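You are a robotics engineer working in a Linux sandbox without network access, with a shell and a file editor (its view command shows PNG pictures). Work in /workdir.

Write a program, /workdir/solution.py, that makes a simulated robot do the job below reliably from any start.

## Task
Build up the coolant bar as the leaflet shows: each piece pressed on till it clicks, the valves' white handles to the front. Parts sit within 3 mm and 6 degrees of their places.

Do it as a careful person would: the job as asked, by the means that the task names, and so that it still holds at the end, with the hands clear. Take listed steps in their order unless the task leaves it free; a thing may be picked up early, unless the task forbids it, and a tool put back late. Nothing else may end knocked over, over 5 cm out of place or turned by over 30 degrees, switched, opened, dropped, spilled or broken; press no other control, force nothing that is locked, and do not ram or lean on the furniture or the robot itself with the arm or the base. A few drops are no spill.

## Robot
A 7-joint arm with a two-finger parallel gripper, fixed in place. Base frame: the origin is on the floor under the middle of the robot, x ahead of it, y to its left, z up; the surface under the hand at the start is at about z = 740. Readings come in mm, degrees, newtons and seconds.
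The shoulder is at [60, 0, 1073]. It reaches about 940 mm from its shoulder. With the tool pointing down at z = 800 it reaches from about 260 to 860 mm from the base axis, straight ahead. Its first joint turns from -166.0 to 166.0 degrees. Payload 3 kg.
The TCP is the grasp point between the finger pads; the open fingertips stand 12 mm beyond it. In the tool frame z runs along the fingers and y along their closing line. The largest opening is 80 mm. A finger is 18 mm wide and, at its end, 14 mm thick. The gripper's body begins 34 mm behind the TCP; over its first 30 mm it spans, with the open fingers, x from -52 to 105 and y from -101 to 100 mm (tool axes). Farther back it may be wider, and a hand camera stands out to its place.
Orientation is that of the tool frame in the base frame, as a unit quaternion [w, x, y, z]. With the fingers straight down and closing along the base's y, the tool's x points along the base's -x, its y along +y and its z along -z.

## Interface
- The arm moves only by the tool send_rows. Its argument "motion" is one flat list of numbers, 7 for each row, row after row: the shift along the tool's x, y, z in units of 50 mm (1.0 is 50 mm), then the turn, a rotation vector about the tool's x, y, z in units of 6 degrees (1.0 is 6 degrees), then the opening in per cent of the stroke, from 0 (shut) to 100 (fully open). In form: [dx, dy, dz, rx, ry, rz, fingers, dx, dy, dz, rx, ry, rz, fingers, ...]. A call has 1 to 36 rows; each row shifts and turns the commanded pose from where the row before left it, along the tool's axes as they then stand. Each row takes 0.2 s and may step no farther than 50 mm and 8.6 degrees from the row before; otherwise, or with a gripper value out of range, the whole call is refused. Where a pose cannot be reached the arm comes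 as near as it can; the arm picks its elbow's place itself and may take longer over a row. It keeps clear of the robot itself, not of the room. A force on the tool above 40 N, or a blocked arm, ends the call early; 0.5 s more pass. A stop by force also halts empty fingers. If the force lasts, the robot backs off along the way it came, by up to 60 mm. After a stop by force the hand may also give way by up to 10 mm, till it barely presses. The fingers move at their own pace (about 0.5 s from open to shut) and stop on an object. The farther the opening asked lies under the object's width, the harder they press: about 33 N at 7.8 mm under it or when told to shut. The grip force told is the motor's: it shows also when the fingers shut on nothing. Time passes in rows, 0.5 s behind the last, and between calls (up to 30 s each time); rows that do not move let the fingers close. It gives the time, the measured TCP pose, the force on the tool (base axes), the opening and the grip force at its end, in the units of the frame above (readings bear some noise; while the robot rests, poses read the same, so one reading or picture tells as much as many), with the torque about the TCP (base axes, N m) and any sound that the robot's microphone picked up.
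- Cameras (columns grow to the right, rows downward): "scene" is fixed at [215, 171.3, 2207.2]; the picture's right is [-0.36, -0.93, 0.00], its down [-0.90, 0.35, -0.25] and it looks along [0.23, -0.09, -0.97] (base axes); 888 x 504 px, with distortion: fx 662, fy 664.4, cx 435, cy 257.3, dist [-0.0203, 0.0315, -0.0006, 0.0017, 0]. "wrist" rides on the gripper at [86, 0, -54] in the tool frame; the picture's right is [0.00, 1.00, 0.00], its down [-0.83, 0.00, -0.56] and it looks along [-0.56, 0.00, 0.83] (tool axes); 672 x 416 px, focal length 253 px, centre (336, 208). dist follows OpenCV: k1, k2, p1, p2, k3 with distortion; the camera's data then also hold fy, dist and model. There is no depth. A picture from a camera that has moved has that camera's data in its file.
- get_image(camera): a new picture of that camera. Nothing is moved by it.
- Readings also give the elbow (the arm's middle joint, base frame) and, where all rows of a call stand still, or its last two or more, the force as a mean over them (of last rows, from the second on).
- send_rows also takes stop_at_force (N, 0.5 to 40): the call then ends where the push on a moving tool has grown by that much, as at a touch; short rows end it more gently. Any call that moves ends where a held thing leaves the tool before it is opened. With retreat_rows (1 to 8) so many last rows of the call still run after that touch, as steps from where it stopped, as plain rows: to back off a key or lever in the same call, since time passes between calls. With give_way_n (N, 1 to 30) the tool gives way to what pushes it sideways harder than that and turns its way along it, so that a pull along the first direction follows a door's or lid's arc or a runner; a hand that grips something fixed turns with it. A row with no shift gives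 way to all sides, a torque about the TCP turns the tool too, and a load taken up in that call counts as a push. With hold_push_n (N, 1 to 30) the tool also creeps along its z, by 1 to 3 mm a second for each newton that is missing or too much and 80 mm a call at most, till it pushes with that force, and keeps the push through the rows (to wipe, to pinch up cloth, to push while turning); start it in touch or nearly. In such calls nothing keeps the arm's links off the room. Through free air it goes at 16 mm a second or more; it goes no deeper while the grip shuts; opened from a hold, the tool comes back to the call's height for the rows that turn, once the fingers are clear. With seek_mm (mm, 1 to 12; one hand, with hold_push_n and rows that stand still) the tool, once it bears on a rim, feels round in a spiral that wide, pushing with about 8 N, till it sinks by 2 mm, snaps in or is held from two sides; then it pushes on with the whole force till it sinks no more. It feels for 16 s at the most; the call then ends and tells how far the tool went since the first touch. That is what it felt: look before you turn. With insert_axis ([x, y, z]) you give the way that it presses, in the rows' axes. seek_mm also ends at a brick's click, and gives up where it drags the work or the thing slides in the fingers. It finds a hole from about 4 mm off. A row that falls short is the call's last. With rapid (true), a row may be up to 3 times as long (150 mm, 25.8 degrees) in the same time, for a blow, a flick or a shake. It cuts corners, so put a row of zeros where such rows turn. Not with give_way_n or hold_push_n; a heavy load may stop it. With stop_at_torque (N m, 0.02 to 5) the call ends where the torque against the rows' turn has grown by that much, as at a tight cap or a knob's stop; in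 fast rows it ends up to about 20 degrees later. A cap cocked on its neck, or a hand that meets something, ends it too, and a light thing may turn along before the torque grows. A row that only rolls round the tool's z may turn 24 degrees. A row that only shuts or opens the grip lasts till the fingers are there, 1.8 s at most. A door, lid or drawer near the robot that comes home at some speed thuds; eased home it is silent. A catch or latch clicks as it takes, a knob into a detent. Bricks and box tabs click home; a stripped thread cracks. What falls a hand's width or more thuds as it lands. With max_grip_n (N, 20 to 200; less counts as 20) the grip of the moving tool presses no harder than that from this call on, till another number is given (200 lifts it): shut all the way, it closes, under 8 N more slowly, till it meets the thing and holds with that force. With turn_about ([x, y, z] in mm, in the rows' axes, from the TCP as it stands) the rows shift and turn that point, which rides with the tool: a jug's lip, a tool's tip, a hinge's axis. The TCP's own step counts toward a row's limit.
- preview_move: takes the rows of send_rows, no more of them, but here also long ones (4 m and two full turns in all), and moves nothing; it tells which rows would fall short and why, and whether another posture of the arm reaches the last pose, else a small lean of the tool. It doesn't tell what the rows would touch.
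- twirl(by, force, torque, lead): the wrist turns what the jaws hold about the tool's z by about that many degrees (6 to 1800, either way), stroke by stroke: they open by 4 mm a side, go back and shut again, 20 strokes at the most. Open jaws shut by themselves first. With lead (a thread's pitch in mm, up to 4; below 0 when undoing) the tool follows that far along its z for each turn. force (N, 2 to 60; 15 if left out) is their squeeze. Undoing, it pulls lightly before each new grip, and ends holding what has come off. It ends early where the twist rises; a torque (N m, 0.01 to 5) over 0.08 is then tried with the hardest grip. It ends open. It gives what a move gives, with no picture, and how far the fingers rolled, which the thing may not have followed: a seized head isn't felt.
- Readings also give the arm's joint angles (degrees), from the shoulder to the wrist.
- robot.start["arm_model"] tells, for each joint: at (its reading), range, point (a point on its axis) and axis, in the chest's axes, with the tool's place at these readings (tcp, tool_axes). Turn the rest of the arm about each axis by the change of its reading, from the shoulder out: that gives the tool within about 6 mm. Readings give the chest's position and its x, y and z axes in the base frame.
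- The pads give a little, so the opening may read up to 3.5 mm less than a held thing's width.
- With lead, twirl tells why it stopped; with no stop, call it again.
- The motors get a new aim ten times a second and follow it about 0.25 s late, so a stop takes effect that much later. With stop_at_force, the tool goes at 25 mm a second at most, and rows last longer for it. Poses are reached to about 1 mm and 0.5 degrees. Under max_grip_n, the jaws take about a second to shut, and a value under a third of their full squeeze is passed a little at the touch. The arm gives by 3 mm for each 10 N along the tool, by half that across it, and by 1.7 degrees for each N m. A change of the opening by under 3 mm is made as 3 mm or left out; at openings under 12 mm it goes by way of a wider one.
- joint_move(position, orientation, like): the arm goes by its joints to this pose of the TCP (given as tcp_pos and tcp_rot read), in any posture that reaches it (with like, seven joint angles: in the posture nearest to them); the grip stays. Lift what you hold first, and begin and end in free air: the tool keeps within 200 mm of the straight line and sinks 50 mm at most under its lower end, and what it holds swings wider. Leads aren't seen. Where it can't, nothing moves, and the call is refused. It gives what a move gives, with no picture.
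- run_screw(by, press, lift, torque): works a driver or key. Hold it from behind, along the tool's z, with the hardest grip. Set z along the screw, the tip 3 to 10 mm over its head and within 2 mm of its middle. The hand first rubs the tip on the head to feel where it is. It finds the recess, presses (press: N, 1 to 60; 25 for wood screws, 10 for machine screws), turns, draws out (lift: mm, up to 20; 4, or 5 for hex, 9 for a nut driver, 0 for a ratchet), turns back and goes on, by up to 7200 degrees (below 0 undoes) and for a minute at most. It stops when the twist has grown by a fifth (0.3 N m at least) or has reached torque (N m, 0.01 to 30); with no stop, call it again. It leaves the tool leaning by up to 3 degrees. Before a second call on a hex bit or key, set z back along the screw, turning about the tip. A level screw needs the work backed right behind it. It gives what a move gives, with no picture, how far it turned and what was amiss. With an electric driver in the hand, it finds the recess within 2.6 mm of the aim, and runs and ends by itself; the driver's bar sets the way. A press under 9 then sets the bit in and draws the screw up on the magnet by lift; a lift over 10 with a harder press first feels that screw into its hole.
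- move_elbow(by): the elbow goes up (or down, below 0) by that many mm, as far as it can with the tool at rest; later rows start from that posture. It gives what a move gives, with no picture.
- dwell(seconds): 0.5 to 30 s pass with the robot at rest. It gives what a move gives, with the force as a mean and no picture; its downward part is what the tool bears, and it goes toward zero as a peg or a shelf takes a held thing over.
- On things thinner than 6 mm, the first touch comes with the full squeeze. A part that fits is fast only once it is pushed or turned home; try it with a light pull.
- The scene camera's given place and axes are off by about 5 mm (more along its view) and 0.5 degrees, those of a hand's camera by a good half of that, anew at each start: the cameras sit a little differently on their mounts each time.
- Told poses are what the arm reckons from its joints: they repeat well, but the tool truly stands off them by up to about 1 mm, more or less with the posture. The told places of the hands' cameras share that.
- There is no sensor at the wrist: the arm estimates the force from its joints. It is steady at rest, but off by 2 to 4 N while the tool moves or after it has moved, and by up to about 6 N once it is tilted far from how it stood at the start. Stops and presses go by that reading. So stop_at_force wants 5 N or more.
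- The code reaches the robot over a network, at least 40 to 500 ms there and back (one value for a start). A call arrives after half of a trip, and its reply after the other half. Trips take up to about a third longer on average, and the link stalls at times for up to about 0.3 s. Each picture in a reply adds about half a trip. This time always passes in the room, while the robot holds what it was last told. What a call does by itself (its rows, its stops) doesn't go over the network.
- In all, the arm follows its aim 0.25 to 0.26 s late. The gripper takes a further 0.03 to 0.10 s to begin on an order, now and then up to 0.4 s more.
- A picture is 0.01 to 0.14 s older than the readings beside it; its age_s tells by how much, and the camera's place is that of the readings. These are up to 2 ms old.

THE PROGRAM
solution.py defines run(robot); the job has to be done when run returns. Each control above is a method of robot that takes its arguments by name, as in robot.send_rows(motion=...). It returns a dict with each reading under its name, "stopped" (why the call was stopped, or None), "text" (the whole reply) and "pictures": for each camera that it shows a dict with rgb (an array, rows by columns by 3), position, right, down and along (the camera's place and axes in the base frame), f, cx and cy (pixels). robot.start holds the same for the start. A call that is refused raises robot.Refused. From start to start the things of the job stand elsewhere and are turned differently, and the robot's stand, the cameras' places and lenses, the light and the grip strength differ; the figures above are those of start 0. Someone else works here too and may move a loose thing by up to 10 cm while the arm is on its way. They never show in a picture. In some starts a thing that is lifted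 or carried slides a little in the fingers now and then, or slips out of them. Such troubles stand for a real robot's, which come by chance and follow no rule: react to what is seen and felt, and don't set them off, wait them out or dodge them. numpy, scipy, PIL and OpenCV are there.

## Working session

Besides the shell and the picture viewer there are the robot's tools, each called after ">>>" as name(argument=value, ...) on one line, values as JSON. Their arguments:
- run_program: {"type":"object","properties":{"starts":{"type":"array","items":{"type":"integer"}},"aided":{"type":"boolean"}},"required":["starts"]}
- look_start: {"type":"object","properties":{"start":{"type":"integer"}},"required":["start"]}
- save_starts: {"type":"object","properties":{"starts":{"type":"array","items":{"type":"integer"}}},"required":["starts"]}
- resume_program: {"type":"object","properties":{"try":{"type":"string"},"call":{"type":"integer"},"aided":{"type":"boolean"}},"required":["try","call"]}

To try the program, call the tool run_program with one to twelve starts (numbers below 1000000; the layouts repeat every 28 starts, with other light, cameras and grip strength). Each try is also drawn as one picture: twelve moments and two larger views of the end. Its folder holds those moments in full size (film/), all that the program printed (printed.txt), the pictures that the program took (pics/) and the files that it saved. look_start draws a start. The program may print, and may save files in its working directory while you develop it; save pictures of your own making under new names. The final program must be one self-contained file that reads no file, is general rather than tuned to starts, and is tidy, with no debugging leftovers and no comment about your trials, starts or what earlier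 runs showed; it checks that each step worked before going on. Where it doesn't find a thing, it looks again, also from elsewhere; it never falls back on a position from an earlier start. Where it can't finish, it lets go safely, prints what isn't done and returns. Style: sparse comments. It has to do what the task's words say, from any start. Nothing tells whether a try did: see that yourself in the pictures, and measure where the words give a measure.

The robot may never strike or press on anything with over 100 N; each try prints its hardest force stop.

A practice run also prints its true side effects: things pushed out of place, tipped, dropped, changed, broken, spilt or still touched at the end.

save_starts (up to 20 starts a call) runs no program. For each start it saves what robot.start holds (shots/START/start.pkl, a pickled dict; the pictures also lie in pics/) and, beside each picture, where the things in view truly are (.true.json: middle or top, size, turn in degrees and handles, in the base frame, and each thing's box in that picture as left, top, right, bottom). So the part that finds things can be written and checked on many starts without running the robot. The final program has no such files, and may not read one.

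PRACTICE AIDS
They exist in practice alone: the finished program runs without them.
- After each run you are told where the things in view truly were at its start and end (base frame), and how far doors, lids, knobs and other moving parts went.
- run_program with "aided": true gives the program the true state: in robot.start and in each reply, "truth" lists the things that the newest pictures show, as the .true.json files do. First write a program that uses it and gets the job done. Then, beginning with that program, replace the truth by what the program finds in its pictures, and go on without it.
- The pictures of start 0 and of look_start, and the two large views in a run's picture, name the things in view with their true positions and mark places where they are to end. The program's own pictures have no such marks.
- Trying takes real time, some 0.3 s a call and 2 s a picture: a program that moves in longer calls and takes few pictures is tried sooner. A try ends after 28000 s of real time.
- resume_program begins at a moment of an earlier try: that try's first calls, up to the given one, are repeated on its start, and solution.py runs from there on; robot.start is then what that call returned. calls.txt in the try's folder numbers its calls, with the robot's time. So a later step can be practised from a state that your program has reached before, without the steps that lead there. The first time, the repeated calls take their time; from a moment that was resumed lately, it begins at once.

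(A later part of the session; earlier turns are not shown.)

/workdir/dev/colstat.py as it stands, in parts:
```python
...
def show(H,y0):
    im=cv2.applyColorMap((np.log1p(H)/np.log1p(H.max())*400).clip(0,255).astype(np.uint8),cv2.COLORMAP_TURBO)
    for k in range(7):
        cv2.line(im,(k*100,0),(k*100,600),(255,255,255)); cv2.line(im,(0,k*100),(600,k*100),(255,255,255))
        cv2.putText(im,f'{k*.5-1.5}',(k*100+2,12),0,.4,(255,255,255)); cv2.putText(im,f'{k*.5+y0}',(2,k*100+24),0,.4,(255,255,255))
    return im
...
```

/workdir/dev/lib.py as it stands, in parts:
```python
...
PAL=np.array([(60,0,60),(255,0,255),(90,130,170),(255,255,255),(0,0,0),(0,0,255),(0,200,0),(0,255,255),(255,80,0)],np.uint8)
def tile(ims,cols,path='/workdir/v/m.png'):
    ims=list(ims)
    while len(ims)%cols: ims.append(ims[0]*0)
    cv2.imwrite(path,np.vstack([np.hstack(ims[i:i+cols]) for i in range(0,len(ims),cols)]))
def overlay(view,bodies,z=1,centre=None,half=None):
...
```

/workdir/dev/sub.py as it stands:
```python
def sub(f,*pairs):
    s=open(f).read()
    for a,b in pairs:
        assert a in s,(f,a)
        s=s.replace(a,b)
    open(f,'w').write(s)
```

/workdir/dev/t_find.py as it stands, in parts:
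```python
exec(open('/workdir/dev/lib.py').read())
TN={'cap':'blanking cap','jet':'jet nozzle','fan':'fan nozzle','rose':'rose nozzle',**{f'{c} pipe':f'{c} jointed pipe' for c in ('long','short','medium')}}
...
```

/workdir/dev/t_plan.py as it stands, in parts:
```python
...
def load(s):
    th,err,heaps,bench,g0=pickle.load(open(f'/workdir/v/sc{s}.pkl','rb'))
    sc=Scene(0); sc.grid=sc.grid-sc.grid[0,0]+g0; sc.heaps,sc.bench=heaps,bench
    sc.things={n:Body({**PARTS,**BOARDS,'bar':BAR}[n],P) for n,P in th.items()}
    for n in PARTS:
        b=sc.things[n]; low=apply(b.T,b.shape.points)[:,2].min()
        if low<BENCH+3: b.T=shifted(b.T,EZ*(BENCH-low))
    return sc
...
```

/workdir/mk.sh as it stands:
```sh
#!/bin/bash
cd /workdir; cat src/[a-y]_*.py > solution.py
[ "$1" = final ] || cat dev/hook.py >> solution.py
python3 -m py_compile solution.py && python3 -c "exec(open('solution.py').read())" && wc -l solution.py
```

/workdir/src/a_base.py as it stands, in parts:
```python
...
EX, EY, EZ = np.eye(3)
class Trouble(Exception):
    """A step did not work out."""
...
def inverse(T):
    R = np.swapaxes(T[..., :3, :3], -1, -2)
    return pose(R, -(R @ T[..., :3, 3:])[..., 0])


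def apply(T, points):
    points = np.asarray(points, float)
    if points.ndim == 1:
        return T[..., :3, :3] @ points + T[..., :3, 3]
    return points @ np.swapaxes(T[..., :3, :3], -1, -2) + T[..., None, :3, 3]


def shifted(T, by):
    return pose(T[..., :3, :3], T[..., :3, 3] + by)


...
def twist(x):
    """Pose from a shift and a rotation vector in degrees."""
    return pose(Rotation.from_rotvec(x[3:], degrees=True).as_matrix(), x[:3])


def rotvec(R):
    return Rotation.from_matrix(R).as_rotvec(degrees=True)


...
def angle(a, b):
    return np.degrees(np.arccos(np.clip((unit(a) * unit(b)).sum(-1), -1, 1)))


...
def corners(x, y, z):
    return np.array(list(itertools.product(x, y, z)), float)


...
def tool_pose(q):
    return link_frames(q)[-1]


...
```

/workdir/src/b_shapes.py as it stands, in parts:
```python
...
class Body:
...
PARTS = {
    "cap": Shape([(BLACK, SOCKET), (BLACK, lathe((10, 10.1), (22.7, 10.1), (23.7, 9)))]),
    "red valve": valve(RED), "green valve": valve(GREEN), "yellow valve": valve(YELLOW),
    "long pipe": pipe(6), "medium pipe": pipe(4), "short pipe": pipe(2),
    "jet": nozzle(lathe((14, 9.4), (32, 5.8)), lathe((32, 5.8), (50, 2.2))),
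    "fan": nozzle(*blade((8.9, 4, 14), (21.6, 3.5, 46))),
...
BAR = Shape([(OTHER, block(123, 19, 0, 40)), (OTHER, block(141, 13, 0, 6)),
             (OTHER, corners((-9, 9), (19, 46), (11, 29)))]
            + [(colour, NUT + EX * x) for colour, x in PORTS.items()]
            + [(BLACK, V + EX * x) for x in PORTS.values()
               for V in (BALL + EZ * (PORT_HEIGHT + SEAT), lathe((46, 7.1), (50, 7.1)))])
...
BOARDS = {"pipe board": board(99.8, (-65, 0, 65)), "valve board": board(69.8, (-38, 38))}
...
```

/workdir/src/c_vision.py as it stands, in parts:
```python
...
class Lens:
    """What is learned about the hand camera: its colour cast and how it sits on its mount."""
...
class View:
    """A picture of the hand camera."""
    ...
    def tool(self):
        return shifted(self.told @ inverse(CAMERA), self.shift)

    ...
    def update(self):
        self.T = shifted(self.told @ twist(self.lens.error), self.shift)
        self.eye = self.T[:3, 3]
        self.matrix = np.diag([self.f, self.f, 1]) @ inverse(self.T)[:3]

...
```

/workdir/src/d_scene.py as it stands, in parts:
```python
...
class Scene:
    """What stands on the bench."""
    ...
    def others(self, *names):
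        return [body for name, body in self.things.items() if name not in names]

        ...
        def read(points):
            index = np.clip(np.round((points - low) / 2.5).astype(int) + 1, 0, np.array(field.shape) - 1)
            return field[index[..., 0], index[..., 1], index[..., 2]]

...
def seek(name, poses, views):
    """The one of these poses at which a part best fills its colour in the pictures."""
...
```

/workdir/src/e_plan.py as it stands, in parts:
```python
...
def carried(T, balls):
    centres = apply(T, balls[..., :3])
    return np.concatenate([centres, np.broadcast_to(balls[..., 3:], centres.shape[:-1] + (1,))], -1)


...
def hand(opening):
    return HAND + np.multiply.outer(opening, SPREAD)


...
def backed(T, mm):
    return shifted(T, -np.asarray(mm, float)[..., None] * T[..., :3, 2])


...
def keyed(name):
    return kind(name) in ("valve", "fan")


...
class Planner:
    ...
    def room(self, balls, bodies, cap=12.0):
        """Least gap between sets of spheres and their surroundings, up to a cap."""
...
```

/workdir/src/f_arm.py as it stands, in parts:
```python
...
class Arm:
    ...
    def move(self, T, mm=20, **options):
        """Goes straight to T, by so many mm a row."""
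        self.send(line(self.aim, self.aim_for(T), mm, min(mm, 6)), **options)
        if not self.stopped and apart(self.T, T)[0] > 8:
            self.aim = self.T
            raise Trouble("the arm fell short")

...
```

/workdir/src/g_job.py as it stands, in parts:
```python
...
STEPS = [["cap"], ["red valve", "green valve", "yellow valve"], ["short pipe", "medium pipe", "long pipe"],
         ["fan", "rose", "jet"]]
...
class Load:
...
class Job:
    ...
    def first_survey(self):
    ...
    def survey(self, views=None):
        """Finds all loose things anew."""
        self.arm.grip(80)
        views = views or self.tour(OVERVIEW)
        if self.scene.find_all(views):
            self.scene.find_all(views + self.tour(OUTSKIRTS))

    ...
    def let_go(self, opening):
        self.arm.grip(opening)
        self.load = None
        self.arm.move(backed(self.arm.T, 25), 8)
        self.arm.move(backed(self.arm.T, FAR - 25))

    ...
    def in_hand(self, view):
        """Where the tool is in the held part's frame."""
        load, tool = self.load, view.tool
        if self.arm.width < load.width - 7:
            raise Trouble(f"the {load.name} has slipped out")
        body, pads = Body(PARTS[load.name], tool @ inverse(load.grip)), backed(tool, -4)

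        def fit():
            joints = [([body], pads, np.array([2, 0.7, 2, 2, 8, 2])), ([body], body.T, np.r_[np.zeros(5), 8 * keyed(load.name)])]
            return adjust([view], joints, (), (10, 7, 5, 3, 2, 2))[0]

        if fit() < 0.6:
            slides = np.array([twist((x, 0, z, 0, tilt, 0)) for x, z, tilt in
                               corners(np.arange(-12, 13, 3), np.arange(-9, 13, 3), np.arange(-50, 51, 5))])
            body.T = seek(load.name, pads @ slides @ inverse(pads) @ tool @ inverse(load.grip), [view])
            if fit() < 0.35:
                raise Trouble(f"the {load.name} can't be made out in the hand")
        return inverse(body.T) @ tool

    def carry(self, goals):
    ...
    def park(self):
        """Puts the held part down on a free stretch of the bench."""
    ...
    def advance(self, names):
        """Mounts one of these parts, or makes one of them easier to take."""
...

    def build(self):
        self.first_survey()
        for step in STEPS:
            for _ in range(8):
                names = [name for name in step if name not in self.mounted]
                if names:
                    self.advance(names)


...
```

>>> run_program(starts=[0,1,7,10], aided=true)

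```text
start 0: the program ran to its end; ended at 141 s after 74 calls; force stops 0; side effects: cb blank is still touched; picture: runs/011_start0/film.png
truly, at the start (base frame, mm): blanking cap middle [696.0, 179.0, 752.0], turned -42.0 degrees; red valve middle [638.0, 367.0, 781.0], turned -77.0 degrees; green valve middle [480.0, 258.0, 750.0], turned 73.0 degrees; yellow valve middle [655.0, 291.0, 781.0], turned -65.0 degrees; long jointed pipe middle [705.0, -330.0, 823.0], turned -82.0 degrees; short jointed pipe middle [797.0, -378.0, 753.0], turned -61.0 degrees; medium jointed pipe middle [632.0, 31.0, 789.0], turned 129.0 degrees; jet nozzle middle [730.0, 2.0, 749.0], turned 16.0 degrees; fan nozzle middle [562.0, -346.0, 750.0], turned 105.0 degrees; rose nozzle middle [690.0, -174.0, 759.0], turned 39.0 degrees; pipe board middle [666.0, -335.0, 751.0], turned -82.0 degrees
truly, at the end (base frame, mm): blanking cap middle [597.0, 33.0, 826.0], turned -99.0 degrees; red valve middle [638.0, 367.0, 781.0], turned -77.0 degrees; green valve middle [480.0, 258.0, 750.0], turned 73.0 degrees; yellow valve middle [655.0, 291.0, 781.0], turned -65.0 degrees; long jointed pipe middle [705.0, -330.0, 823.0], turned -82.0 degrees; short jointed pipe middle [797.0, -378.0, 753.0], turned -61.0 degrees; medium jointed pipe middle [632.0, 31.0, 789.0], turned 129.0 degrees; fan nozzle middle [562.0, -346.0, 750.0], turned 105.0 degrees; rose nozzle middle [690.0, -174.0, 759.0], turned 39.0 degrees; valve board middle [615.0, 323.0, 751.0], turned -77.0 degrees; leaflet middle [906.0, -46.0, 873.0], turned -92.0 degrees; pipe board middle [666.0, -335.0, 751.0], turned -82.0 degrees
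    self.mount()
    ~~~~~~~~~~^^
  File "solution.py", line 1757, in g
    try: r = f(s, *a, **k)
             ~^^^^^^^^^^^^
  File "solution.py", line 1659, in mount
    load.grip = self.in_hand(view)
                ~~~~~~~~~~~~^^^^^^
  File "solution.py", line 1757, in g
    try: r = f(s, *a, **k)
             ~^^^^^^^^^^^^
  File "solution.py", line 1631, in in_hand
    raise Trouble(f"the {load.name} can't be made out in the hand")
<run_path>.Trouble: the cap can't be made out in the hand

t 141.0 mounted 0

start 1: the program ran to its end; ended at 177 s after 77 calls; force stops 0; side effects: cb blank is still touched; picture: runs/011_start1/film.png
truly, at the start (base frame, mm): blanking cap middle [663.0, 463.0, 752.0], turned 97.0 degrees; red valve middle [664.0, 389.0, 765.0], turned 57.0 degrees; green valve middle [577.0, 288.0, 781.0], turned -93.0 degrees; yellow valve middle [656.0, 297.0, 781.0], turned -69.0 degrees; long jointed pipe middle [655.0, -260.0, 823.0], turned -90.0 degrees; short jointed pipe middle [516.0, -125.0, 753.0], turned -118.0 degrees; medium jointed pipe middle [674.0, 144.0, 753.0], turned 26.0 degrees; jet nozzle middle [552.0, -396.0, 749.0], turned -50.0 degrees; fan nozzle middle [539.0, 109.0, 750.0], turned 79.0 degrees; rose nozzle middle [740.0, -273.0, 759.0], turned 144.0 degrees; pipe board middle [615.0, -260.0, 751.0], turned -90.0 degrees
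truly, at the end (base frame, mm): blanking cap middle [596.0, 83.0, 826.0], turned 8.0 degrees; red valve middle [664.0, 389.0, 765.0], turned 57.0 degrees; green valve middle [577.0, 288.0, 781.0], turned -93.0 degrees; yellow valve middle [656.0, 297.0, 781.0], turned -69.0 degrees; long jointed pipe middle [655.0, -260.0, 823.0], turned -90.0 degrees; medium jointed pipe middle [674.0, 144.0, 753.0], turned 26.0 degrees; jet nozzle middle [552.0, -396.0, 749.0], turned -50.0 degrees; fan nozzle middle [539.0, 109.0, 750.0], turned 79.0 degrees; rose nozzle middle [740.0, -273.0, 759.0], turned 144.0 degrees; valve board middle [618.0, 331.0, 751.0], turned -81.0 degrees; leaflet middle [898.0, 104.0, 873.0], turned -81.0 degrees; pipe board middle [615.0, -260.0, 751.0], turned -90.0 degrees
    self.mount()
    ~~~~~~~~~~^^
  File "solution.py", line 1757, in g
    try: r = f(s, *a, **k)
             ~^^^^^^^^^^^^
  File "solution.py", line 1659, in mount
    load.grip = self.in_hand(view)
                ~~~~~~~~~~~~^^^^^^
  File "solution.py", line 1757, in g
    try: r = f(s, *a, **k)
             ~^^^^^^^^^^^^
  File "solution.py", line 1631, in in_hand
    raise Trouble(f"the {load.name} can't be made out in the hand")
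<run_path>.Trouble: the cap can't be made out in the hand

t 176.5 mounted 0

start 7: the program ran to its end; ended at 126 s after 67 calls; force stops 0; side effects: cb blank is still touched; picture: runs/011_start7/film.png
truly, at the start (base frame, mm): blanking cap middle [367.0, 725.0, 752.0], turned 81.0 degrees; red valve middle [88.0, 791.0, 781.0], turned -22.0 degrees; green valve middle [127.0, 689.0, 781.0], turned -34.0 degrees; yellow valve middle [160.0, 762.0, 781.0], turned -10.0 degrees; long jointed pipe middle [702.0, 412.0, 823.0], turned -47.0 degrees; short jointed pipe middle [734.0, 263.0, 753.0], turned -55.0 degrees; medium jointed pipe middle [542.0, 529.0, 753.0], turned 108.0 degrees; jet nozzle middle [632.0, 570.0, 749.0], turned 26.0 degrees; fan nozzle middle [503.0, 297.0, 750.0], turned -76.0 degrees; rose nozzle middle [812.0, 354.0, 755.0], turned 64.0 degrees; valve board middle [111.0, 747.0, 751.0], turned -22.0 degrees
truly, at the end (base frame, mm): blanking cap middle [362.0, 621.0, 826.0], turned 6.0 degrees; red valve middle [88.0, 791.0, 781.0], turned -22.0 degrees; green valve middle [127.0, 689.0, 781.0], turned -34.0 degrees; yellow valve middle [160.0, 762.0, 781.0], turned -10.0 degrees; long jointed pipe middle [702.0, 412.0, 823.0], turned -47.0 degrees; fan nozzle middle [503.0, 297.0, 750.0], turned -76.0 degrees; rose nozzle middle [812.0, 354.0, 755.0], turned 64.0 degrees; leaflet middle [585.0, 818.0, 873.0], turned -45.0 degrees; valve board middle [111.0, 747.0, 751.0], turned -22.0 degrees; pipe board middle [673.0, 385.0, 751.0], turned -47.0 degrees
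    self.mount()
    ~~~~~~~~~~^^
  File "solution.py", line 1757, in g
    try: r = f(s, *a, **k)
             ~^^^^^^^^^^^^
  File "solution.py", line 1659, in mount
    load.grip = self.in_hand(view)
                ~~~~~~~~~~~~^^^^^^
  File "solution.py", line 1757, in g
    try: r = f(s, *a, **k)
             ~^^^^^^^^^^^^
  File "solution.py", line 1631, in in_hand
    raise Trouble(f"the {load.name} can't be made out in the hand")
<run_path>.Trouble: the cap can't be made out in the hand

t 125.6 mounted 0

start 10: the program ran to its end; ended at 144 s after 76 calls; force stops 1, the hardest at 40 N; side effects: cb blank is still touched; picture: runs/011_start10/film.png
truly, at the start (base frame, mm): blanking cap middle [215.0, 786.0, 752.0], turned -96.0 degrees; red valve middle [215.0, 632.0, 765.0], turned -117.0 degrees; green valve middle [227.0, 526.0, 781.0], turned -54.0 degrees; yellow valve middle [283.0, 583.0, 781.0], turned -30.0 degrees; long jointed pipe middle [718.0, 279.0, 823.0], turned -45.0 degrees; short jointed pipe middle [539.0, 272.0, 753.0], turned -51.0 degrees; medium jointed pipe middle [561.0, 312.0, 757.0], turned -150.0 degrees; jet nozzle middle [827.0, 201.0, 749.0], turned -154.0 degrees; fan nozzle middle [772.0, 151.0, 750.0], turned -155.0 degrees; rose nozzle middle [626.0, 166.0, 759.0], turned 99.0 degrees; valve board middle [232.0, 586.0, 751.0], turned -42.0 degrees; leaflet middle [525.0, 710.0, 873.0], turned -53.0 degrees
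truly, at the end (base frame, mm): blanking cap middle [433.0, 478.0, 820.0], turned 124.0 degrees; red valve middle [215.0, 632.0, 765.0], turned -117.0 degrees; long jointed pipe middle [718.0, 279.0, 823.0], turned -45.0 degrees; short jointed pipe middle [539.0, 272.0, 753.0], turned -51.0 degrees; medium jointed pipe middle [561.0, 312.0, 757.0], turned -150.0 degrees; jet nozzle middle [827.0, 201.0, 749.0], turned -154.0 degrees; fan nozzle middle [772.0, 151.0, 750.0], turned -155.0 degrees; rose nozzle middle [626.0, 166.0, 759.0], turned 99.0 degrees; valve board middle [232.0, 586.0, 751.0], turned -42.0 degrees; leaflet middle [525.0, 710.0, 873.0], turned -53.0 degrees; pipe board middle [689.0, 251.0, 751.0], turned -45.0 degrees
^^^^^^^^^^^^^^^^
  File "solution.py", line 1260, in send
    self.call("send_rows", part[-1], motion=rows.ravel().tolist(), **options)
    ~~~~~~~~~^^^^^^^^^^^^^^^^^^^^^^^^^^^^^^^^^^^^^^^^^^^^^^^^^^^^^^^^^^^^^^^^
  File "solution.py", line 1251, in call
    raise Trouble(f"a move was stopped: {self.stopped}")
<run_path>.Trouble: a move was stopped: stopped in row 2: the force on the tool passed its limit at 40 N (the readings are from after the stop); the commanded pose is now the measured one

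t 143.6 mounted 0
```

```bash
cd /workdir && for s in 0 1 7 10; do echo == $s; grep -v '^  *File\|^    [a-z~^ ]*[~^]\|^Trace' runs/011_start$s/log.txt | head -40; done; ls runs/011_start0
```

```text
== 0
     0 c0  first_survey 
    87 c52   survey 
    87 c52   survey -> v11 eye [ -2.2  -1.2  -0.2 -19.    9.3  -6.4] missing [] 23s
    87 c52  plan -> cap c2.7(0.6,0.7) lean0 z16 w25/36 tilt0 1s
    87 c52  take cap
   125 c61   watch -> v13 err [-0.8 -1.6 -0. ] tilt 0.6/0
   125 c61   plan -> cap c-0.0(0.3,0.4) lean0 z16 w25/36 tilt1 1s
   133 c67   close_on -> w 24.6 F [0.6 0.6 0.7]
   135 c68  mount 
   139 c72   in_hand -> v14 moved [ 1.  -0.   0.3] [ 0.1  0.8 -0. ] err [-2.1 -0.3  0.1] tilt 0.8/0
   141 c74   mount TROUBLE the cap can't be made out in the hand
   141 c74  Traceback (most recent call last):
    try: _run(_Proxy(robot))
    Job(robot).build()
    self.advance(names)
    self.mount()
    try: r = f(s, *a, **k)
    load.grip = self.in_hand(view)
    try: r = f(s, *a, **k)
    raise Trouble(f"the {load.name} can't be made out in the hand")
<run_path>.Trouble: the cap can't be made out in the hand

   141 c74  END []
== 1
     0 c0  first_survey 
   108 c54   survey 
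   108 c54   survey -> v11 eye [ -1.7   1.1  -3.2   9.2 -18.7  -3.4] missing [] 33s
   108 c54  plan -> cap c2.8(0.8,0.7) lean0 z16 w25/36 tilt4 1s
   108 c54  take cap
   152 c62   watch -> v13 err [ 0.  -0.6 -0.2] tilt 0.2/0
   152 c62   plan -> cap c0.2(0.5,0.5) lean0 z16 w25/36 tilt0 1s
   164 c68   close_on -> w 25.1 F [ 1.8 -0.2 -1.9]
   166 c69  mount 
   174 c75   in_hand -> v14 moved [-0.1 -0.2  0.5] [-0.3  2.4 -0.1] err [-1.3 -0.6 -0.2] tilt 2.4/1
   176 c77   mount TROUBLE the cap can't be made out in the hand
   176 c77  Traceback (most recent call last):
    try: _run(_Proxy(robot))
    Job(robot).build()
    self.advance(names)
    self.mount()
    try: r = f(s, *a, **k)
    load.grip = self.in_hand(view)
    try: r = f(s, *a, **k)
    raise Trouble(f"the {load.name} can't be made out in the hand")
<run_path>.Trouble: the cap can't be made out in the hand

   176 c77  END []
== 7
     0 c0  first_survey 
    80 c48   survey 
    80 c48   survey -> v11 eye [  3.2  -0.2   3.5  15.4  12.6 -11.8] missing [] 18s
    80 c48  plan -> cap c3.3(1.4,0.4) lean0 z17 w25/36 tilt0 1s
    80 c48  take cap
   109 c55   watch -> v13 err [-0.3 -0.  -0.1] tilt 0.2/0
   109 c55   plan -> cap c1.0(1.3,0.4) lean0 z16 w25/36 tilt0 1s
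   118 c61   close_on -> w 24.8 F [-0.8 -0.4  0.9]
   120 c62  mount 
   124 c65   in_hand -> v14 moved [ 0.2 -0.  -0.1] [0.2 2.2 0.2] err [-0.5 -0.7 -0.6] tilt 2.3/0
   126 c67   mount TROUBLE the cap can't be made out in the hand
   126 c67  Traceback (most recent call last):
    try: _run(_Proxy(robot))
    Job(robot).build()
    self.advance(names)
    self.mount()
    try: r = f(s, *a, **k)
    load.grip = self.in_hand(view)
    try: r = f(s, *a, **k)
    raise Trouble(f"the {load.name} can't be made out in the hand")
<run_path>.Trouble: the cap can't be made out in the hand

   126 c67  END []
== 10
     0 c0  first_survey 
    77 c46   survey 
    77 c46   survey -> v11 eye [  0.4   0.3   2.9 -22.5  16.3   2.5] missing [] 28s
    77 c46  plan -> cap c5.7(3.5,0.6) lean0 z19 w25/36 tilt2 1s
    77 c46  take cap
   116 c54   watch -> v13 err [-0.1 -0.5 -0.2] tilt 0.2/0
   116 c54   plan -> cap c1.0(0.7,0.8) lean-7 z19 w25/36 tilt8 1s
   124 c60   close_on -> w 25.0 F [0.3 1.  2. ]
   126 c61  mount 
   131 c65   in_hand -> v14 moved [-1.   0.4  0.7] [-0.3 -2.1 -0.1] err [ 0.3  0.4 -1.3] tilt 1.9/0
   133 c67   in_hand -> v15 moved [-4.8  0.7  1.6] [-1.3 54.2  0.6] err [-0.9  2.1 -0.4] tilt 53.9/2
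   133 c67   anchor -> [ 0.9 -0.  -0.8]
   137 c70   press tilt 60 dir [ 0.7 -0.4] q [121  70 -61 109  -1  44 106] idle [-0.3  3.4 17.9]
   138 c71    send_rows stopped None [] [ 0.3 -0.5 15.2] [0.6, 2.4, 26.3] 25.0
   139 c72    send_rows stopped None [] [-0.5  2.  13.1] [1.0, 4.3, 27.0] 24.6
   140 c73    send_rows stopped None [] [-1.1  1.2 12.5] [0.9, 5.5, 31.8] 24.6
   141 c74    send_rows stopped None [] [-1.1  0.9 12.2] [-1.0, 4.9, 35.3] 24.6
   142 c75    send_rows stopped None [] [-0.8  0.7 11.2] [-3.6, 3.5, 38.0] 24.6
   144 c76    send_rows stopped stopped in row 2: the force on the tool passed its limit at 40 N (the readings are from after the stop); the commanded pose is now the measured one [] [-0.5  0.3 11.5] [0.0, 1.6, 4.5] 24.6
   144 c76    press TROUBLE a move was stopped: stopped in row 2: the force on the tool passed its limit at 40 N (the readings are from after the stop); the commanded pose is now the measured one
   144 c76   mount TROUBLE a move was stopped: stopped in row 2: the force on the tool passed its limit at 40 N (the readings are from after the stop); the commanded pose is now the measured one
   144 c76  Traceback (most recent call last):
    try: _run(_Proxy(robot))
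    Job(robot).build()
    self.advance(names)
    self.mount()
    try: r = f(s, *a, **k)
    if not arm.press(T):
    try: r = f(s, *a, **k)
    self.send(line(self.aim, aim, 1.3))
    self.call("send_rows", part[-1], motion=rows.ravel().tolist(), **options)
    raise Trouble(f"a move was stopped: {self.stopped}")
<run_path>.Trouble: a move was stopped: stopped in row 2: the force on the tool passed its limit at 40 N (the readings are from after the stop); the commanded pose is now the measured one

   144 c76  END []
calls.txt
film
film.png
log.txt
pics
printed.txt
scene.pkl
solution.py
v001.pkl
v002.pkl
v003.pkl
v004.pkl
v005.pkl
v006.pkl
v007.pkl
v008.pkl
v009.pkl
v010.pkl
v011.pkl
v012.pkl
v013.pkl
v014.pkl
v015.pkl
```

```bash
cd /workdir && cat >> dev/lib.py <<'E'
SHAPES={**PARTS,**BOARDS,'bar':BAR}
def recall(run,n):
    d=pickle.load(open(glob.glob(f'/workdir/runs/{run}/v{n:03d}.pkl')[0],'rb'))
    p=dict(d['pic']); p['rgb']=cv2.imdecode(p['rgb'],1)
    lens=Lens(p['rgb'])
    if d['lens']: vars(lens).update(d['lens'])
    v=View(p,d['width'],lens); d['things']={n:Body(SHAPES[n],T) for n,T in d['things'].items()}
    d['held']=d['load'] and Body(PARTS[d['load']['name']],v.tool@inverse(d['load']['grip']))
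    return v,d
class Stub:
    pass
def job_at(run,n):
    v,d=recall(run,n); j=Job.__new__(Job); j.scene=Scene(0); j.lens=v.lens
    try:
        s=pickle.load(open(glob.glob(f'/workdir/runs/{run}/scene.pkl')[0],'rb')); j.scene.grid=j.scene.grid-j.scene.grid[0,0]+s['g0']; j.scene.heaps,j.scene.bench=s['heaps'],s['bench']
    except Exception as e: print('no scene')
    j.things=j.scene.things; j.things.update(d['things']); j.mounted=j.scene.mounted; j.mounted|=d['mounted']
    j.arm=Stub(); j.arm.q=d['q']; j.arm.width=d['width']; j.arm.T=tool_pose(d['q']); j.planner=Planner(j.scene,j.arm); j.load=d['load'] and Load(**d['load'])
    j.shunned={n:[] for n in PARTS}
    return j,v,d
E
cat > dev/show.py <<'E'
exec(open('/workdir/dev/lib.py').read())
# usage: show.py cols zoom run:n[:lab] ...   (zoom 1 = whole picture; else crop round the tcp / a named thing)
cols,z=int(sys.argv[1]),float(sys.argv[2]); ims=[]
for a in sys.argv[3:]:
    r,n,*o=a.split(':'); r=r.replace('.','_start')
    v,d=recall(r,int(n)); bs=list(d['things'].values())+([d['held']] if d['held'] else [])
    if 'lab' in o: v.rgb=PAL[v.labels][:,:,::-1].astype(np.float32)
    if 'raw' in o: bs=[]
    c=[b.middle for k,b in d['things'].items() if k.replace(' ','') in o]
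    im=overlay(v,bs) if z==1 else overlay(v,bs,z,c[0] if c else apply(v.tool,(0,0,15)),int(200/z))
    cv2.putText(im,a,(4,14),0,.5,(255,255,0),1); ims.append(im)
tile(ims,cols)
E
export OMP_NUM_THREADS=1; python3 dev/show.py 4 2.5 011.0:14 011.0:15 011.0:15:lab 011.10:15 011.1:15 011.1:15:lab 011.7:15 011.7:15:lab
```

```text
(no output)
```

View /workdir/v/m.png

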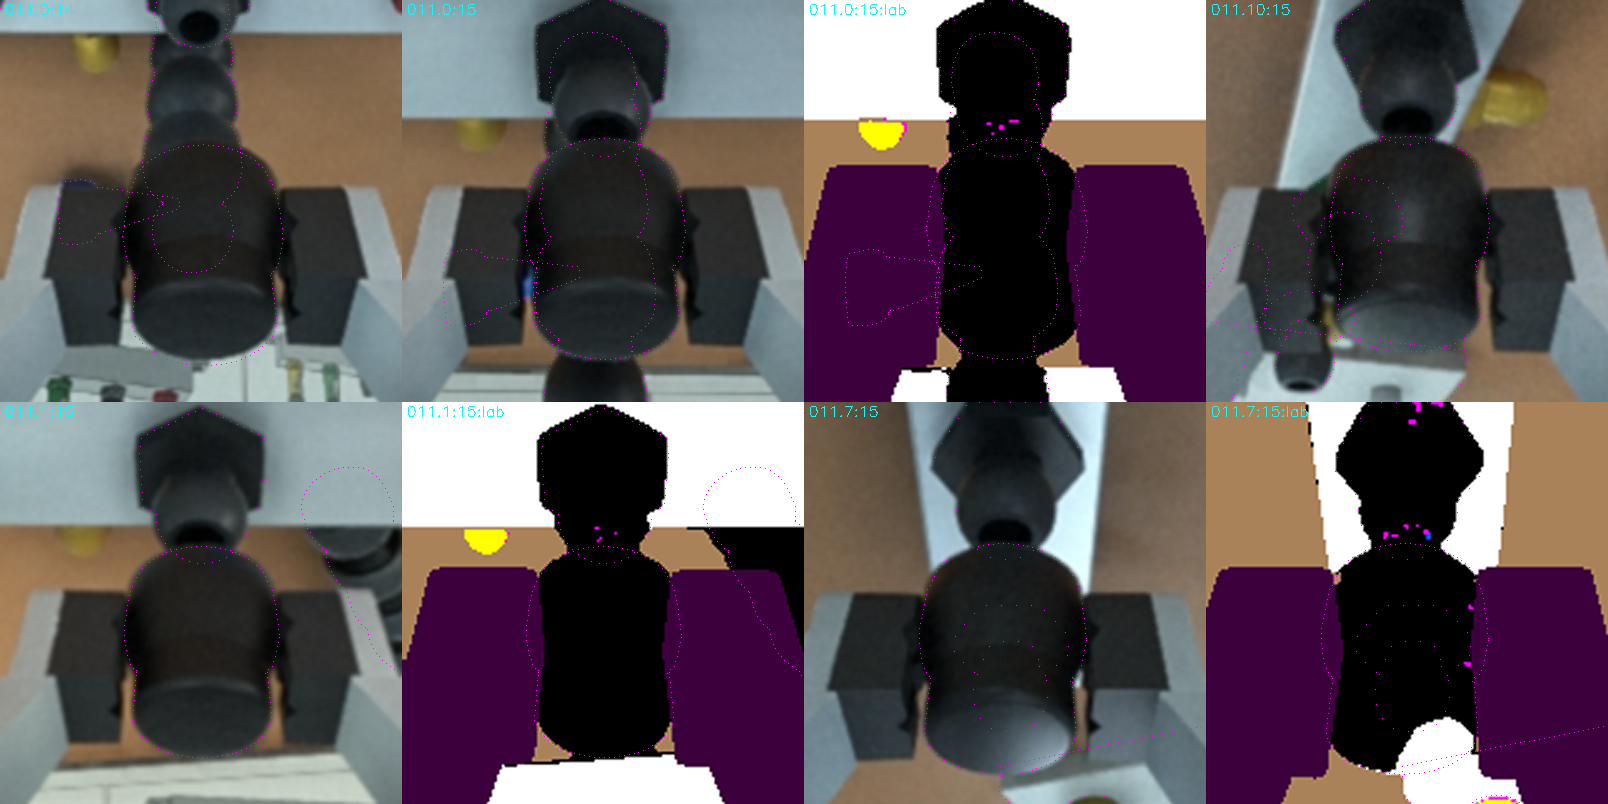

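```bash
cd /workdir && cat > /tmp/e.py <<'E'
import sys; sys.path.insert(0,'dev')
from sub import sub
sub('src/g_job.py',
('''        body, pads = Body(PARTS[load.name], tool @ inverse(load.grip)), backed(tool, -4)

        def fit():
            joints = [([body], pads, np.array([2, 0.7, 2, 2, 8, 2])), ([body], body.T, np.r_[np.zeros(5), 8 * keyed(load.name)])]
            return adjust([view], joints, (), (10, 7, 5, 3, 2, 2))[0]

        if fit() < 0.6:
            slides = np.array([twist((x, 0, z, 0, tilt, 0)) for x, z, tilt in
                               corners(np.arange(-12, 13, 3), np.arange(-9, 13, 3), np.arange(-50, 51, 5))])
            body.T = seek(load.name, pads @ slides @ inverse(pads) @ tool @ inverse(load.grip), [view])
            if fit() < 0.35:
                raise Trouble(f"the {load.name} can't be made out in the hand")
        return inverse(body.T) @ tool
''','''        held, pads = tool @ inverse(load.grip), backed(tool, -4)

        def fit(T):
            body = Body(PARTS[load.name], T)
            joints = [([body], pads, np.array([1, 0.4, 1, 1, 3, 1])),
                      ([body], T, np.r_[np.zeros(5), 8 * keyed(load.name)])]
            return adjust([view], joints, self.scene.others(), (10, 7, 5, 3, 2, 2))[0], body.T

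        share, T = fit(held)
        if share < 0.55:
            slides = np.array([twist((x, 0, z, 0, tilt, 0)) for x, z, tilt in
                               corners(np.arange(-12, 13, 3), np.arange(-9, 13, 3), np.arange(-50, 51, 5))])
            other_share, other = fit(seek(load.name, pads @ slides @ inverse(pads) @ held, [view]))
            T = other if other_share > max(share + 0.2, 0.55) else T if share > 0.3 else held
        return inverse(T) @ tool
'''),
('''    def build(self):
        self.first_survey()
        for step in STEPS:
            for _ in range(8):
                names = [name for name in step if name not in self.mounted]
                if names:
                    self.advance(names)
''','''    def withdraw(self):
        """Gets the hand out into free air, and empty."""
        arm, load = self.arm, self.load
        if load and arm.width > load.width - 7:
            arm.move(shifted(arm.T, 40 * EZ), 8)
            self.park()
        elif self.planner.room(carried(arm.T[None], hand(80)), self.scene.others(), 20)[0] < 15:
            self.let_go(min(max(arm.opening, arm.width + 8), 80))
        self.load = None

    def recover(self):
        self.withdraw()
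        self.survey()

    def build(self):
        self.first_survey()
        for step in STEPS:
            for _ in range(len(step) + 4):
                names = [name for name in step if name not in self.mounted]
                if names:
                    try:
                        self.advance(names)
                    except Trouble as trouble:
                        print(trouble)
                        self.recover()
'''))
E
python3 /tmp/e.py; ./mk.sh; export OMP_NUM_THREADS=1; cat > /tmp/t.py <<'E'
exec(open('/workdir/dev/lib.py').read())
adj=adjust
def adjust(*a,**k):
    r=adj(*a,**k); print('   share',np.round(r,2)*100); return r
for s in (0,1,7,10):
    for n in (14,15):
        j,v,d=job_at(f'011_start{s}',n); g=j.in_hand(v); D=inverse(g)@j.load.grip; T=v.tool@inverse(g)
        print(s,n,D[:3,3],rotvec(D[:3,:3]),apply(T,PARTS['cap'].middle)-d['truth']['blanking cap']['centre'],angle(T[:3,2],EZ),d['truth']['blanking cap']['tilt'])
E
python3 /tmp/t.py
```

```text
1811 solution.py
   share [100.]
0 14 [0.7 0.  0.5] [-0.2  0.7  0. ] [-1.7 -0.3 -0.1] 0.6916605140609761 0
   share [92.]
0 15 [-0.2  0.   0.1] [-0.   0.5 -0. ] [-2.3 -1.3  0.3] 0.7101000215597121 1
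   share [100.]
1 14 [-0.  -0.1  0.5] [-0.2  1.5  0. ] [-1.3 -0.5 -0.2] 1.486961578128309 1
   share [57.]
1 15 [ 1.   0.1 -0.6] [ 0.2 -2.3 -0. ] [-2.1 -0.7  1.1] 2.3578033996167083 2
   share [67.]
7 14 [ 0.2 -0.  -0. ] [0.  1.3 0. ] [-0.6 -0.7 -0.7] 1.3573723442050594 0
   share [64.]
7 15 [-0.3 -0.   0.1] [ 0.2  0.7 -0. ] [-0.3 -1.   0.3] 0.5468968001542192 2
   share [88.]
10 14 [-0.4  0.  -0.1] [-0.1  1.1 -0. ] [-0.9  0.7 -0.6] 1.1797601069072103 0
   share [66.]
10 15 [ 0.5 -0.3 -0.6] [0.1 2.  0. ] [-0.3  0.3 -0.1] 1.742179631790483 2
```

>>> run_program(starts=[0,1,7,10], aided=true)

```text
start 0: the program ran to its end; ended at 272 s after 172 calls; force stops 0; side effects: cb green is still touched; picture: runs/012_start0/film.png
truly, at the start (base frame, mm): blanking cap middle [696.0, 179.0, 752.0], turned -42.0 degrees; red valve middle [638.0, 367.0, 781.0], turned -77.0 degrees; green valve middle [480.0, 258.0, 750.0], turned 73.0 degrees; yellow valve middle [655.0, 291.0, 781.0], turned -65.0 degrees; long jointed pipe middle [705.0, -330.0, 823.0], turned -82.0 degrees; short jointed pipe middle [797.0, -378.0, 753.0], turned -61.0 degrees; medium jointed pipe middle [632.0, 31.0, 789.0], turned 129.0 degrees; jet nozzle middle [730.0, 2.0, 749.0], turned 16.0 degrees; fan nozzle middle [562.0, -346.0, 750.0], turned 105.0 degrees; rose nozzle middle [690.0, -174.0, 759.0], turned 39.0 degrees; pipe board middle [666.0, -335.0, 751.0], turned -82.0 degrees
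truly, at the end (base frame, mm): blanking cap middle [595.0, 32.0, 803.0], turned -97.0 degrees; red valve middle [587.0, 97.0, 819.0], turned -90.0 degrees; green valve middle [586.0, -33.0, 918.0], turned -98.0 degrees; yellow valve middle [655.0, 291.0, 781.0], turned -65.0 degrees; short jointed pipe middle [797.0, -378.0, 753.0], turned -61.0 degrees; medium jointed pipe middle [632.0, 31.0, 789.0], turned 129.0 degrees; jet nozzle middle [730.0, 2.0, 749.0], turned 16.0 degrees; leaflet middle [906.0, -46.0, 873.0], turned -92.0 degrees; pipe board middle [666.0, -335.0, 751.0], turned -82.0 degrees; valve board middle [615.0, 323.0, 751.0], turned -77.0 degrees
the green valve can't be set down as it is held
17, in recover
    self.withdraw()
    ~~~~~~~~~~~~~^^
  File "solution.py", line 1711, in withdraw
    self.park()
    ~~~~~~~~~^^
  File "solution.py", line 1777, in g
    try: r = f(s, *a, **k)
             ~^^^^^^^^^^^^
  File "solution.py", line 1676, in park
    goal = self.carry(self.planner.parking(load.name))
  File "solution.py", line 1650, in carry
    raise Trouble(f"the {load.name} can't be set down as it is held")
<run_path>.Trouble: the green valve can't be set down as it is held

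t 271.6 mounted 2

start 1: the program ran to its end; ended at 1695 s after 914 calls; force stops 0; side effects: none; picture: runs/012_start1/film.png
truly, at the start (base frame, mm): blanking cap middle [663.0, 463.0, 752.0], turned 97.0 degrees; red valve middle [664.0, 389.0, 765.0], turned 57.0 degrees; green valve middle [577.0, 288.0, 781.0], turned -93.0 degrees; yellow valve middle [656.0, 297.0, 781.0], turned -69.0 degrees; long jointed pipe middle [655.0, -260.0, 823.0], turned -90.0 degrees; short jointed pipe middle [516.0, -125.0, 753.0], turned -118.0 degrees; medium jointed pipe middle [674.0, 144.0, 753.0], turned 26.0 degrees; jet nozzle middle [552.0, -396.0, 749.0], turned -50.0 degrees; fan nozzle middle [539.0, 109.0, 750.0], turned 79.0 degrees; rose nozzle middle [740.0, -273.0, 759.0], turned 144.0 degrees; pipe board middle [615.0, -260.0, 751.0], turned -90.0 degrees
truly, at the end (base frame, mm): blanking cap middle [595.0, 82.0, 803.0], turned -41.0 degrees; red valve middle [587.0, 148.0, 819.0], turned -90.0 degrees; green valve middle [587.0, 18.0, 820.0], turned -90.0 degrees; yellow valve middle [587.0, -48.0, 819.0], turned -89.0 degrees; long jointed pipe middle [595.0, 148.0, 906.0], turned 16.0 degrees; short jointed pipe middle [596.0, 18.0, 864.0], turned -58.0 degrees; medium jointed pipe middle [595.0, -48.0, 885.0], turned -102.0 degrees; jet nozzle middle [594.0, 149.0, 990.0], turned -15.0 degrees; fan nozzle middle [506.0, 117.0, 763.0], turned 122.0 degrees; rose nozzle middle [595.0, -48.0, 940.0], turned -86.0 degrees; pipe board middle [615.0, -260.0, 751.0], turned -90.0 degrees; leaflet middle [898.0, 104.0, 873.0], turned -81.0 degrees
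something has been moved
a move was stopped: stopped in row 6: the held thing left the tool; the commanded pose is now the measured one
a part is missing
a part is missing
a part is missing
t 1694.3 mounted 9

start 7: the program ran to its end; ended at 913 s after 615 calls; force stops 0; side effects: cb fan is still touched; picture: runs/012_start7/film.png
truly, at the start (base frame, mm): blanking cap middle [367.0, 725.0, 752.0], turned 81.0 degrees; red valve middle [88.0, 791.0, 781.0], turned -22.0 degrees; green valve middle [127.0, 689.0, 781.0], turned -34.0 degrees; yellow valve middle [160.0, 762.0, 781.0], turned -10.0 degrees; long jointed pipe middle [702.0, 412.0, 823.0], turned -47.0 degrees; short jointed pipe middle [734.0, 263.0, 753.0], turned -55.0 degrees; medium jointed pipe middle [542.0, 529.0, 753.0], turned 108.0 degrees; jet nozzle middle [632.0, 570.0, 749.0], turned 26.0 degrees; fan nozzle middle [503.0, 297.0, 750.0], turned -76.0 degrees; rose nozzle middle [812.0, 354.0, 755.0], turned 64.0 degrees; valve board middle [111.0, 747.0, 751.0], turned -22.0 degrees
truly, at the end (base frame, mm): blanking cap middle [362.0, 620.0, 803.0], turned 123.0 degrees; red valve middle [311.0, 661.0, 819.0], turned -44.0 degrees; long jointed pipe middle [316.0, 667.0, 906.0], turned 37.0 degrees; medium jointed pipe middle [454.0, 529.0, 885.0], turned -61.0 degrees; fan nozzle middle [408.0, 573.0, 1002.0], turned 141.0 degrees; rose nozzle middle [812.0, 354.0, 755.0], turned 64.0 degrees; leaflet middle [585.0, 818.0, 873.0], turned -45.0 degrees; pipe board middle [673.0, 385.0, 751.0], turned -47.0 degrees; valve board middle [112.0, 746.0, 751.0], turned -22.0 degrees
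the fan can't be set down as it is held
the fan can't be set down as it is held
the fan can't be set down as it is held
 line 1717, in recover
    self.withdraw()
    ~~~~~~~~~~~~~^^
  File "solution.py", line 1711, in withdraw
    self.park()
    ~~~~~~~~~^^
  File "solution.py", line 1777, in g
    try: r = f(s, *a, **k)
             ~^^^^^^^^^^^^
  File "solution.py", line 1676, in park
    goal = self.carry(self.planner.parking(load.name))
  File "solution.py", line 1650, in carry
    raise Trouble(f"the {load.name} can't be set down as it is held")
<run_path>.Trouble: the fan can't be set down as it is held

t 913.3 mounted 7

start 10: the program ran to its end; ended at 896 s after 620 calls; force stops 1, the hardest at 45 N; side effects: none; picture: runs/012_start10/film.png
truly, at the start (base frame, mm): blanking cap middle [215.0, 786.0, 752.0], turned -96.0 degrees; red valve middle [215.0, 632.0, 765.0], turned -117.0 degrees; green valve middle [227.0, 526.0, 781.0], turned -54.0 degrees; yellow valve middle [283.0, 583.0, 781.0], turned -30.0 degrees; long jointed pipe middle [718.0, 279.0, 823.0], turned -45.0 degrees; short jointed pipe middle [539.0, 272.0, 753.0], turned -51.0 degrees; medium jointed pipe middle [561.0, 312.0, 757.0], turned -150.0 degrees; jet nozzle middle [827.0, 201.0, 749.0], turned -154.0 degrees; fan nozzle middle [772.0, 151.0, 750.0], turned -155.0 degrees; rose nozzle middle [626.0, 166.0, 759.0], turned 99.0 degrees; valve board middle [232.0, 586.0, 751.0], turned -42.0 degrees; leaflet middle [525.0, 710.0, 873.0], turned -53.0 degrees
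truly, at the end (base frame, mm): blanking cap middle [433.0, 479.0, 803.0], turned 139.0 degrees; red valve middle [381.0, 519.0, 819.0], turned -46.0 degrees; green valve middle [473.0, 427.0, 819.0], turned -44.0 degrees; yellow valve middle [519.0, 381.0, 820.0], turned -45.0 degrees; long jointed pipe middle [387.0, 525.0, 906.0], turned -67.0 degrees; short jointed pipe middle [478.0, 432.0, 863.0], turned -41.0 degrees; medium jointed pipe middle [525.0, 386.0, 885.0], turned -117.0 degrees; jet nozzle middle [827.0, 201.0, 749.0], turned -154.0 degrees; fan nozzle middle [476.0, 431.0, 902.0], turned 113.0 degrees; rose nozzle middle [626.0, 166.0, 759.0], turned 99.0 degrees; valve board middle [232.0, 586.0, 751.0], turned -42.0 degrees; leaflet middle [525.0, 710.0, 873.0], turned -53.0 degrees; pipe board middle [689.0, 251.0, 751.0], turned -45.0 degrees
a move was stopped: stopped in row 6: the held thing left the tool; the commanded pose is now the measured one
the arm fell short
^^^^^^^^^^^^^^^^
  File "solution.py", line 1260, in send
    self.call("send_rows", part[-1], motion=rows.ravel().tolist(), **options)
    ~~~~~~~~~^^^^^^^^^^^^^^^^^^^^^^^^^^^^^^^^^^^^^^^^^^^^^^^^^^^^^^^^^^^^^^^^
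  File "solution.py", line 1251, in call
    raise Trouble(f"a move was stopped: {self.stopped}")
<run_path>.Trouble: a move was stopped: stopped in row 4: the force on the tool passed its limit at 45 N (the readings are from after the stop); the commanded pose is now the measured one

t 895.5 mounted 8
```

```bash
cd /workdir; cat > dev/lg.sh <<'E'
#!/bin/bash
# lg.sh run start [-v]
f=/workdir/runs/$1_start$2/log.txt
grep -v '^  *File\|^    [a-z~^ ]*[~^]\|Traceback\|^    [a-z]\|^$' $f | if [ "$3" = -v ]; then cat; else grep -v 'send_rows stopped None \[\]'; fi | sed 's/  */ /g; s/\[ /[/g; s/ \]/]/g; s/; the commanded pose is now the measured one//'
E
chmod +x dev/lg.sh; dev/lg.sh 012 0 -v | cut -c1-220
```

```text
 0 c0 first_survey 
 90 c52 survey 
 90 c52 survey -> v11 eye [-2.3 -1.2 -0.1 -18.8 10.8 -7.8] missing [] 22s
 90 c52 plan -> cap c2.7(0.6,0.7) lean0 z16 w25/36 tilt1 1s
 90 c52 take cap
 126 c61 watch -> v13 err [-0.7 -1.6 -0.1] tilt 0.3/0
 126 c61 plan -> cap c-0.0(0.3,0.4) lean0 z16 w25/36 tilt0 1s
 135 c67 close_on -> w 24.9 F [0.4 1.1 0.6]
 136 c68 mount 
 142 c72 in_hand -> v14 moved [0. -0. -0.4] [-0.1 0. -0.] err [-1.3 -0.9 0.4] tilt 0.2/1
 143 c74 in_hand -> v15 moved [-0. -0. 0.] [-0.1 0.4 -0.] err [-1.8 -0.9 0.4] tilt 0.3/1
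 143 c74 anchor -> [1. -0.1 -0.6]
 146 c77 press tilt 0 dir [0. -0.] q [3 23 0 130 0 26 4] idle [-0.4 0.7 1.4]
 147 c78 send_rows stopped None [] [-0.4 0.8 10.2] [-0.7, 0.5, 1.0] 24.9
 148 c79 send_rows stopped None [] [-0.3 0.7 8.5] [-0.2, -0.7, 1.3] 24.9
 149 c80 send_rows stopped None [] [-0.2 0.1 5.6] [-0.5, -1.1, 0.6] 24.9
 150 c81 send_rows stopped None [] [-0.3 0.1 3.] [-0.5, -0.4, 1.1] 24.9
 152 c82 send_rows stopped None [] [0.2 -0. 1.7] [-1.1, -0.5, 4.1] 24.9
 152 c83 send_rows stopped None [] [0.4 -0. 1.5] [-3.2, -0.4, 8.1] 24.9
 154 c84 send_rows stopped None ['heard: snap'] [-0.3 -0.2 0.3] [-4.7, -0.6, 13.6] 24.9
 154 c85 send_rows stopped None [] [-0.3 -0.2 0.3] [-0.9, -1.6, 2.1] 24.9
 154 c85 press -> True rot [0. 0.1 0.3]
 154 c86 fit_stack -> v16 n1 sh[24] shift[0.8 -0.1 -0.7] cap top[-0.2 0.2] lean[-0.9 0.8] m0.4 err [-0.1 -0.2 -1.] tilt 1.2/0
 159 c89 true_up 4
 174 c100 fit_stack -> v18 n2 sh[93] shift[0.6 -0.7 -0.8] cap top[0.1 -0.] lean[0.3 -0.2] m0.1 err [-0.2 -0.3 -1.] tilt 0.3/0
 174 c100 fit_stack -> v18 n2 sh[97] shift[0.6 -0.7 -0.8] 
 174 c100 plan -> red valve c1.1(0.4,0.4) lean0 z31 w22/33 tilt1 4s
 174 c100 take red valve
 186 c107 watch -> v20 err [-0.5 -1.5 -0.6] tilt 0.4/0 yaw 1
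 186 c107 plan -> red valve c-1.1(0.3,0.4) lean0 z31 w22/33 tilt0 4s
 197 c111 close_on -> w 22.1 F [-0.7 1.1 0.9]
 199 c112 mount 
 203 c116 in_hand -> v21 moved [0. -0.1 0.8] [-0.1 1.8 -3.1] err [-0.6 -0.5 -1.1] tilt 1.9/0 yaw -1
 204 c118 in_hand -> v22 moved [0.4 0. -0.3] [-0. 0. -0.5] err [-1.1 -0.4 -0.6] tilt 0.5/2 yaw 0
 204 c118 anchor -> [1. -0.1 -0.9]
 207 c121 press tilt 2 dir [0. 0.] q [13 21 -2 130 2 26 -18] idle [-0.5 1.5 1.]
 209 c122 send_rows stopped None [] [0.7 1.3 10.4] [1.1, 0.6, 0.0] 22.1
 210 c123 send_rows stopped None [] [0.4 0.8 8.3] [-0.6, 0.6, 1.4] 22.1
 211 c124 send_rows stopped None [] [0.3 -0.6 6.1] [-0.2, 0.6, 2.0] 22.1
 212 c125 send_rows stopped None [] [0.1 -0.7 5.5] [0.3, -2.1, 5.8] 22.1
 213 c126 send_rows stopped None [] [0.1 -0.5 4.5] [-0.4, -2.9, 9.1] 22.1
 214 c127 send_rows stopped None [] [0.3 -0.6 3.1] [-2.2, -5.2, 14.4] 22.1
 215 c128 send_rows stopped None [] [0.4 -0.5 2.8] [-3.1, -5.3, 15.2] 22.1
 216 c129 send_rows stopped None [] [0.3 -0.3 2.6] [-1.9, -5.7, 16.8] 22.1
 217 c130 send_rows stopped None [] [0.4 -0.4 2.3] [-3.8, -6.0, 20.0] 22.1
 218 c131 send_rows stopped None [] [0.5 -0.3 1.7] [-2.0, -6.7, 21.0] 22.1
 219 c132 send_rows stopped None ['heard: snap'] [0.4 -0.2 -1.] [-1.3, -7.0, 18.0] 22.1
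 221 c133 send_rows stopped None [] [0.6 -0.3 -0.9] [-0.7, -2.1, 0.9] 22.1
 221 c133 press -> True rot [0.1 0.2 -0.]
 221 c134 fit_stack -> v23 n1 sh[63] shift[0.8 -0.1 0.3] red top[-0. -0.4] lean[-0. -0.6] yaw0 m0.4 err [-0.1 -0.3 -0.3] tilt 0.6/1 yaw 0
 225 c137 true_up 5
 236 c146 fit_stack -> v25 n2 sh[76] shift[0.3 -0.3 -0.3] red top[0.5 -0.9] lean[0.7 -1.1] yaw0 m0.8 err [-0.3 -0.6 -0.8] tilt 1.3/1 yaw -0
 236 c146 fit_stack -> v25 n2 sh[76] shift[0.3 -0.3 -0.3] 
 236 c146 plan -> green valve c5.8(0.7,2.2) lean-53 z12 w25/36 tilt40 1s
 236 c146 take green valve
 246 c154 watch -> v27 err [-1.1 -0.7 -0.5] tilt 93.0/93
 246 c154 plan -> green valve c3.3(0.6,1.9) lean-53 z12 w25/36 tilt41 0s
 255 c160 close_on -> w 24.5 F [0.3 3.8 0.6]
 256 c161 mount 
 267 c168 in_hand -> v28 moved [-1.2 -1.6 0.4] [-7.6 1.1 -4.6] err [-0.8 -0.1 0.2] tilt 1.5/1 yaw 8
 269 c171 in_hand -> v29 moved [0.3 -3. 0.4] [-19.3 -1.6 -15.5] err [0.4 -4.6 -0.6] tilt 1.6/2 yaw 33
 269 c171 mount TROUBLE the green valve can't be set down as it is held
 269 c171 recover 
 272 c172 park 
 272 c172 park TROUBLE the green valve can't be set down as it is held
 272 c172 recover TROUBLE the green valve can't be set down as it is held
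<run_path>.Trouble: the green valve can't be set down as it is held
During handling of the above exception, another exception occurred:
 Job(robot).build()
<run_path>.Trouble: the green valve can't be set down as it is held
 272 c172 END ['cap', 'red valve']
```

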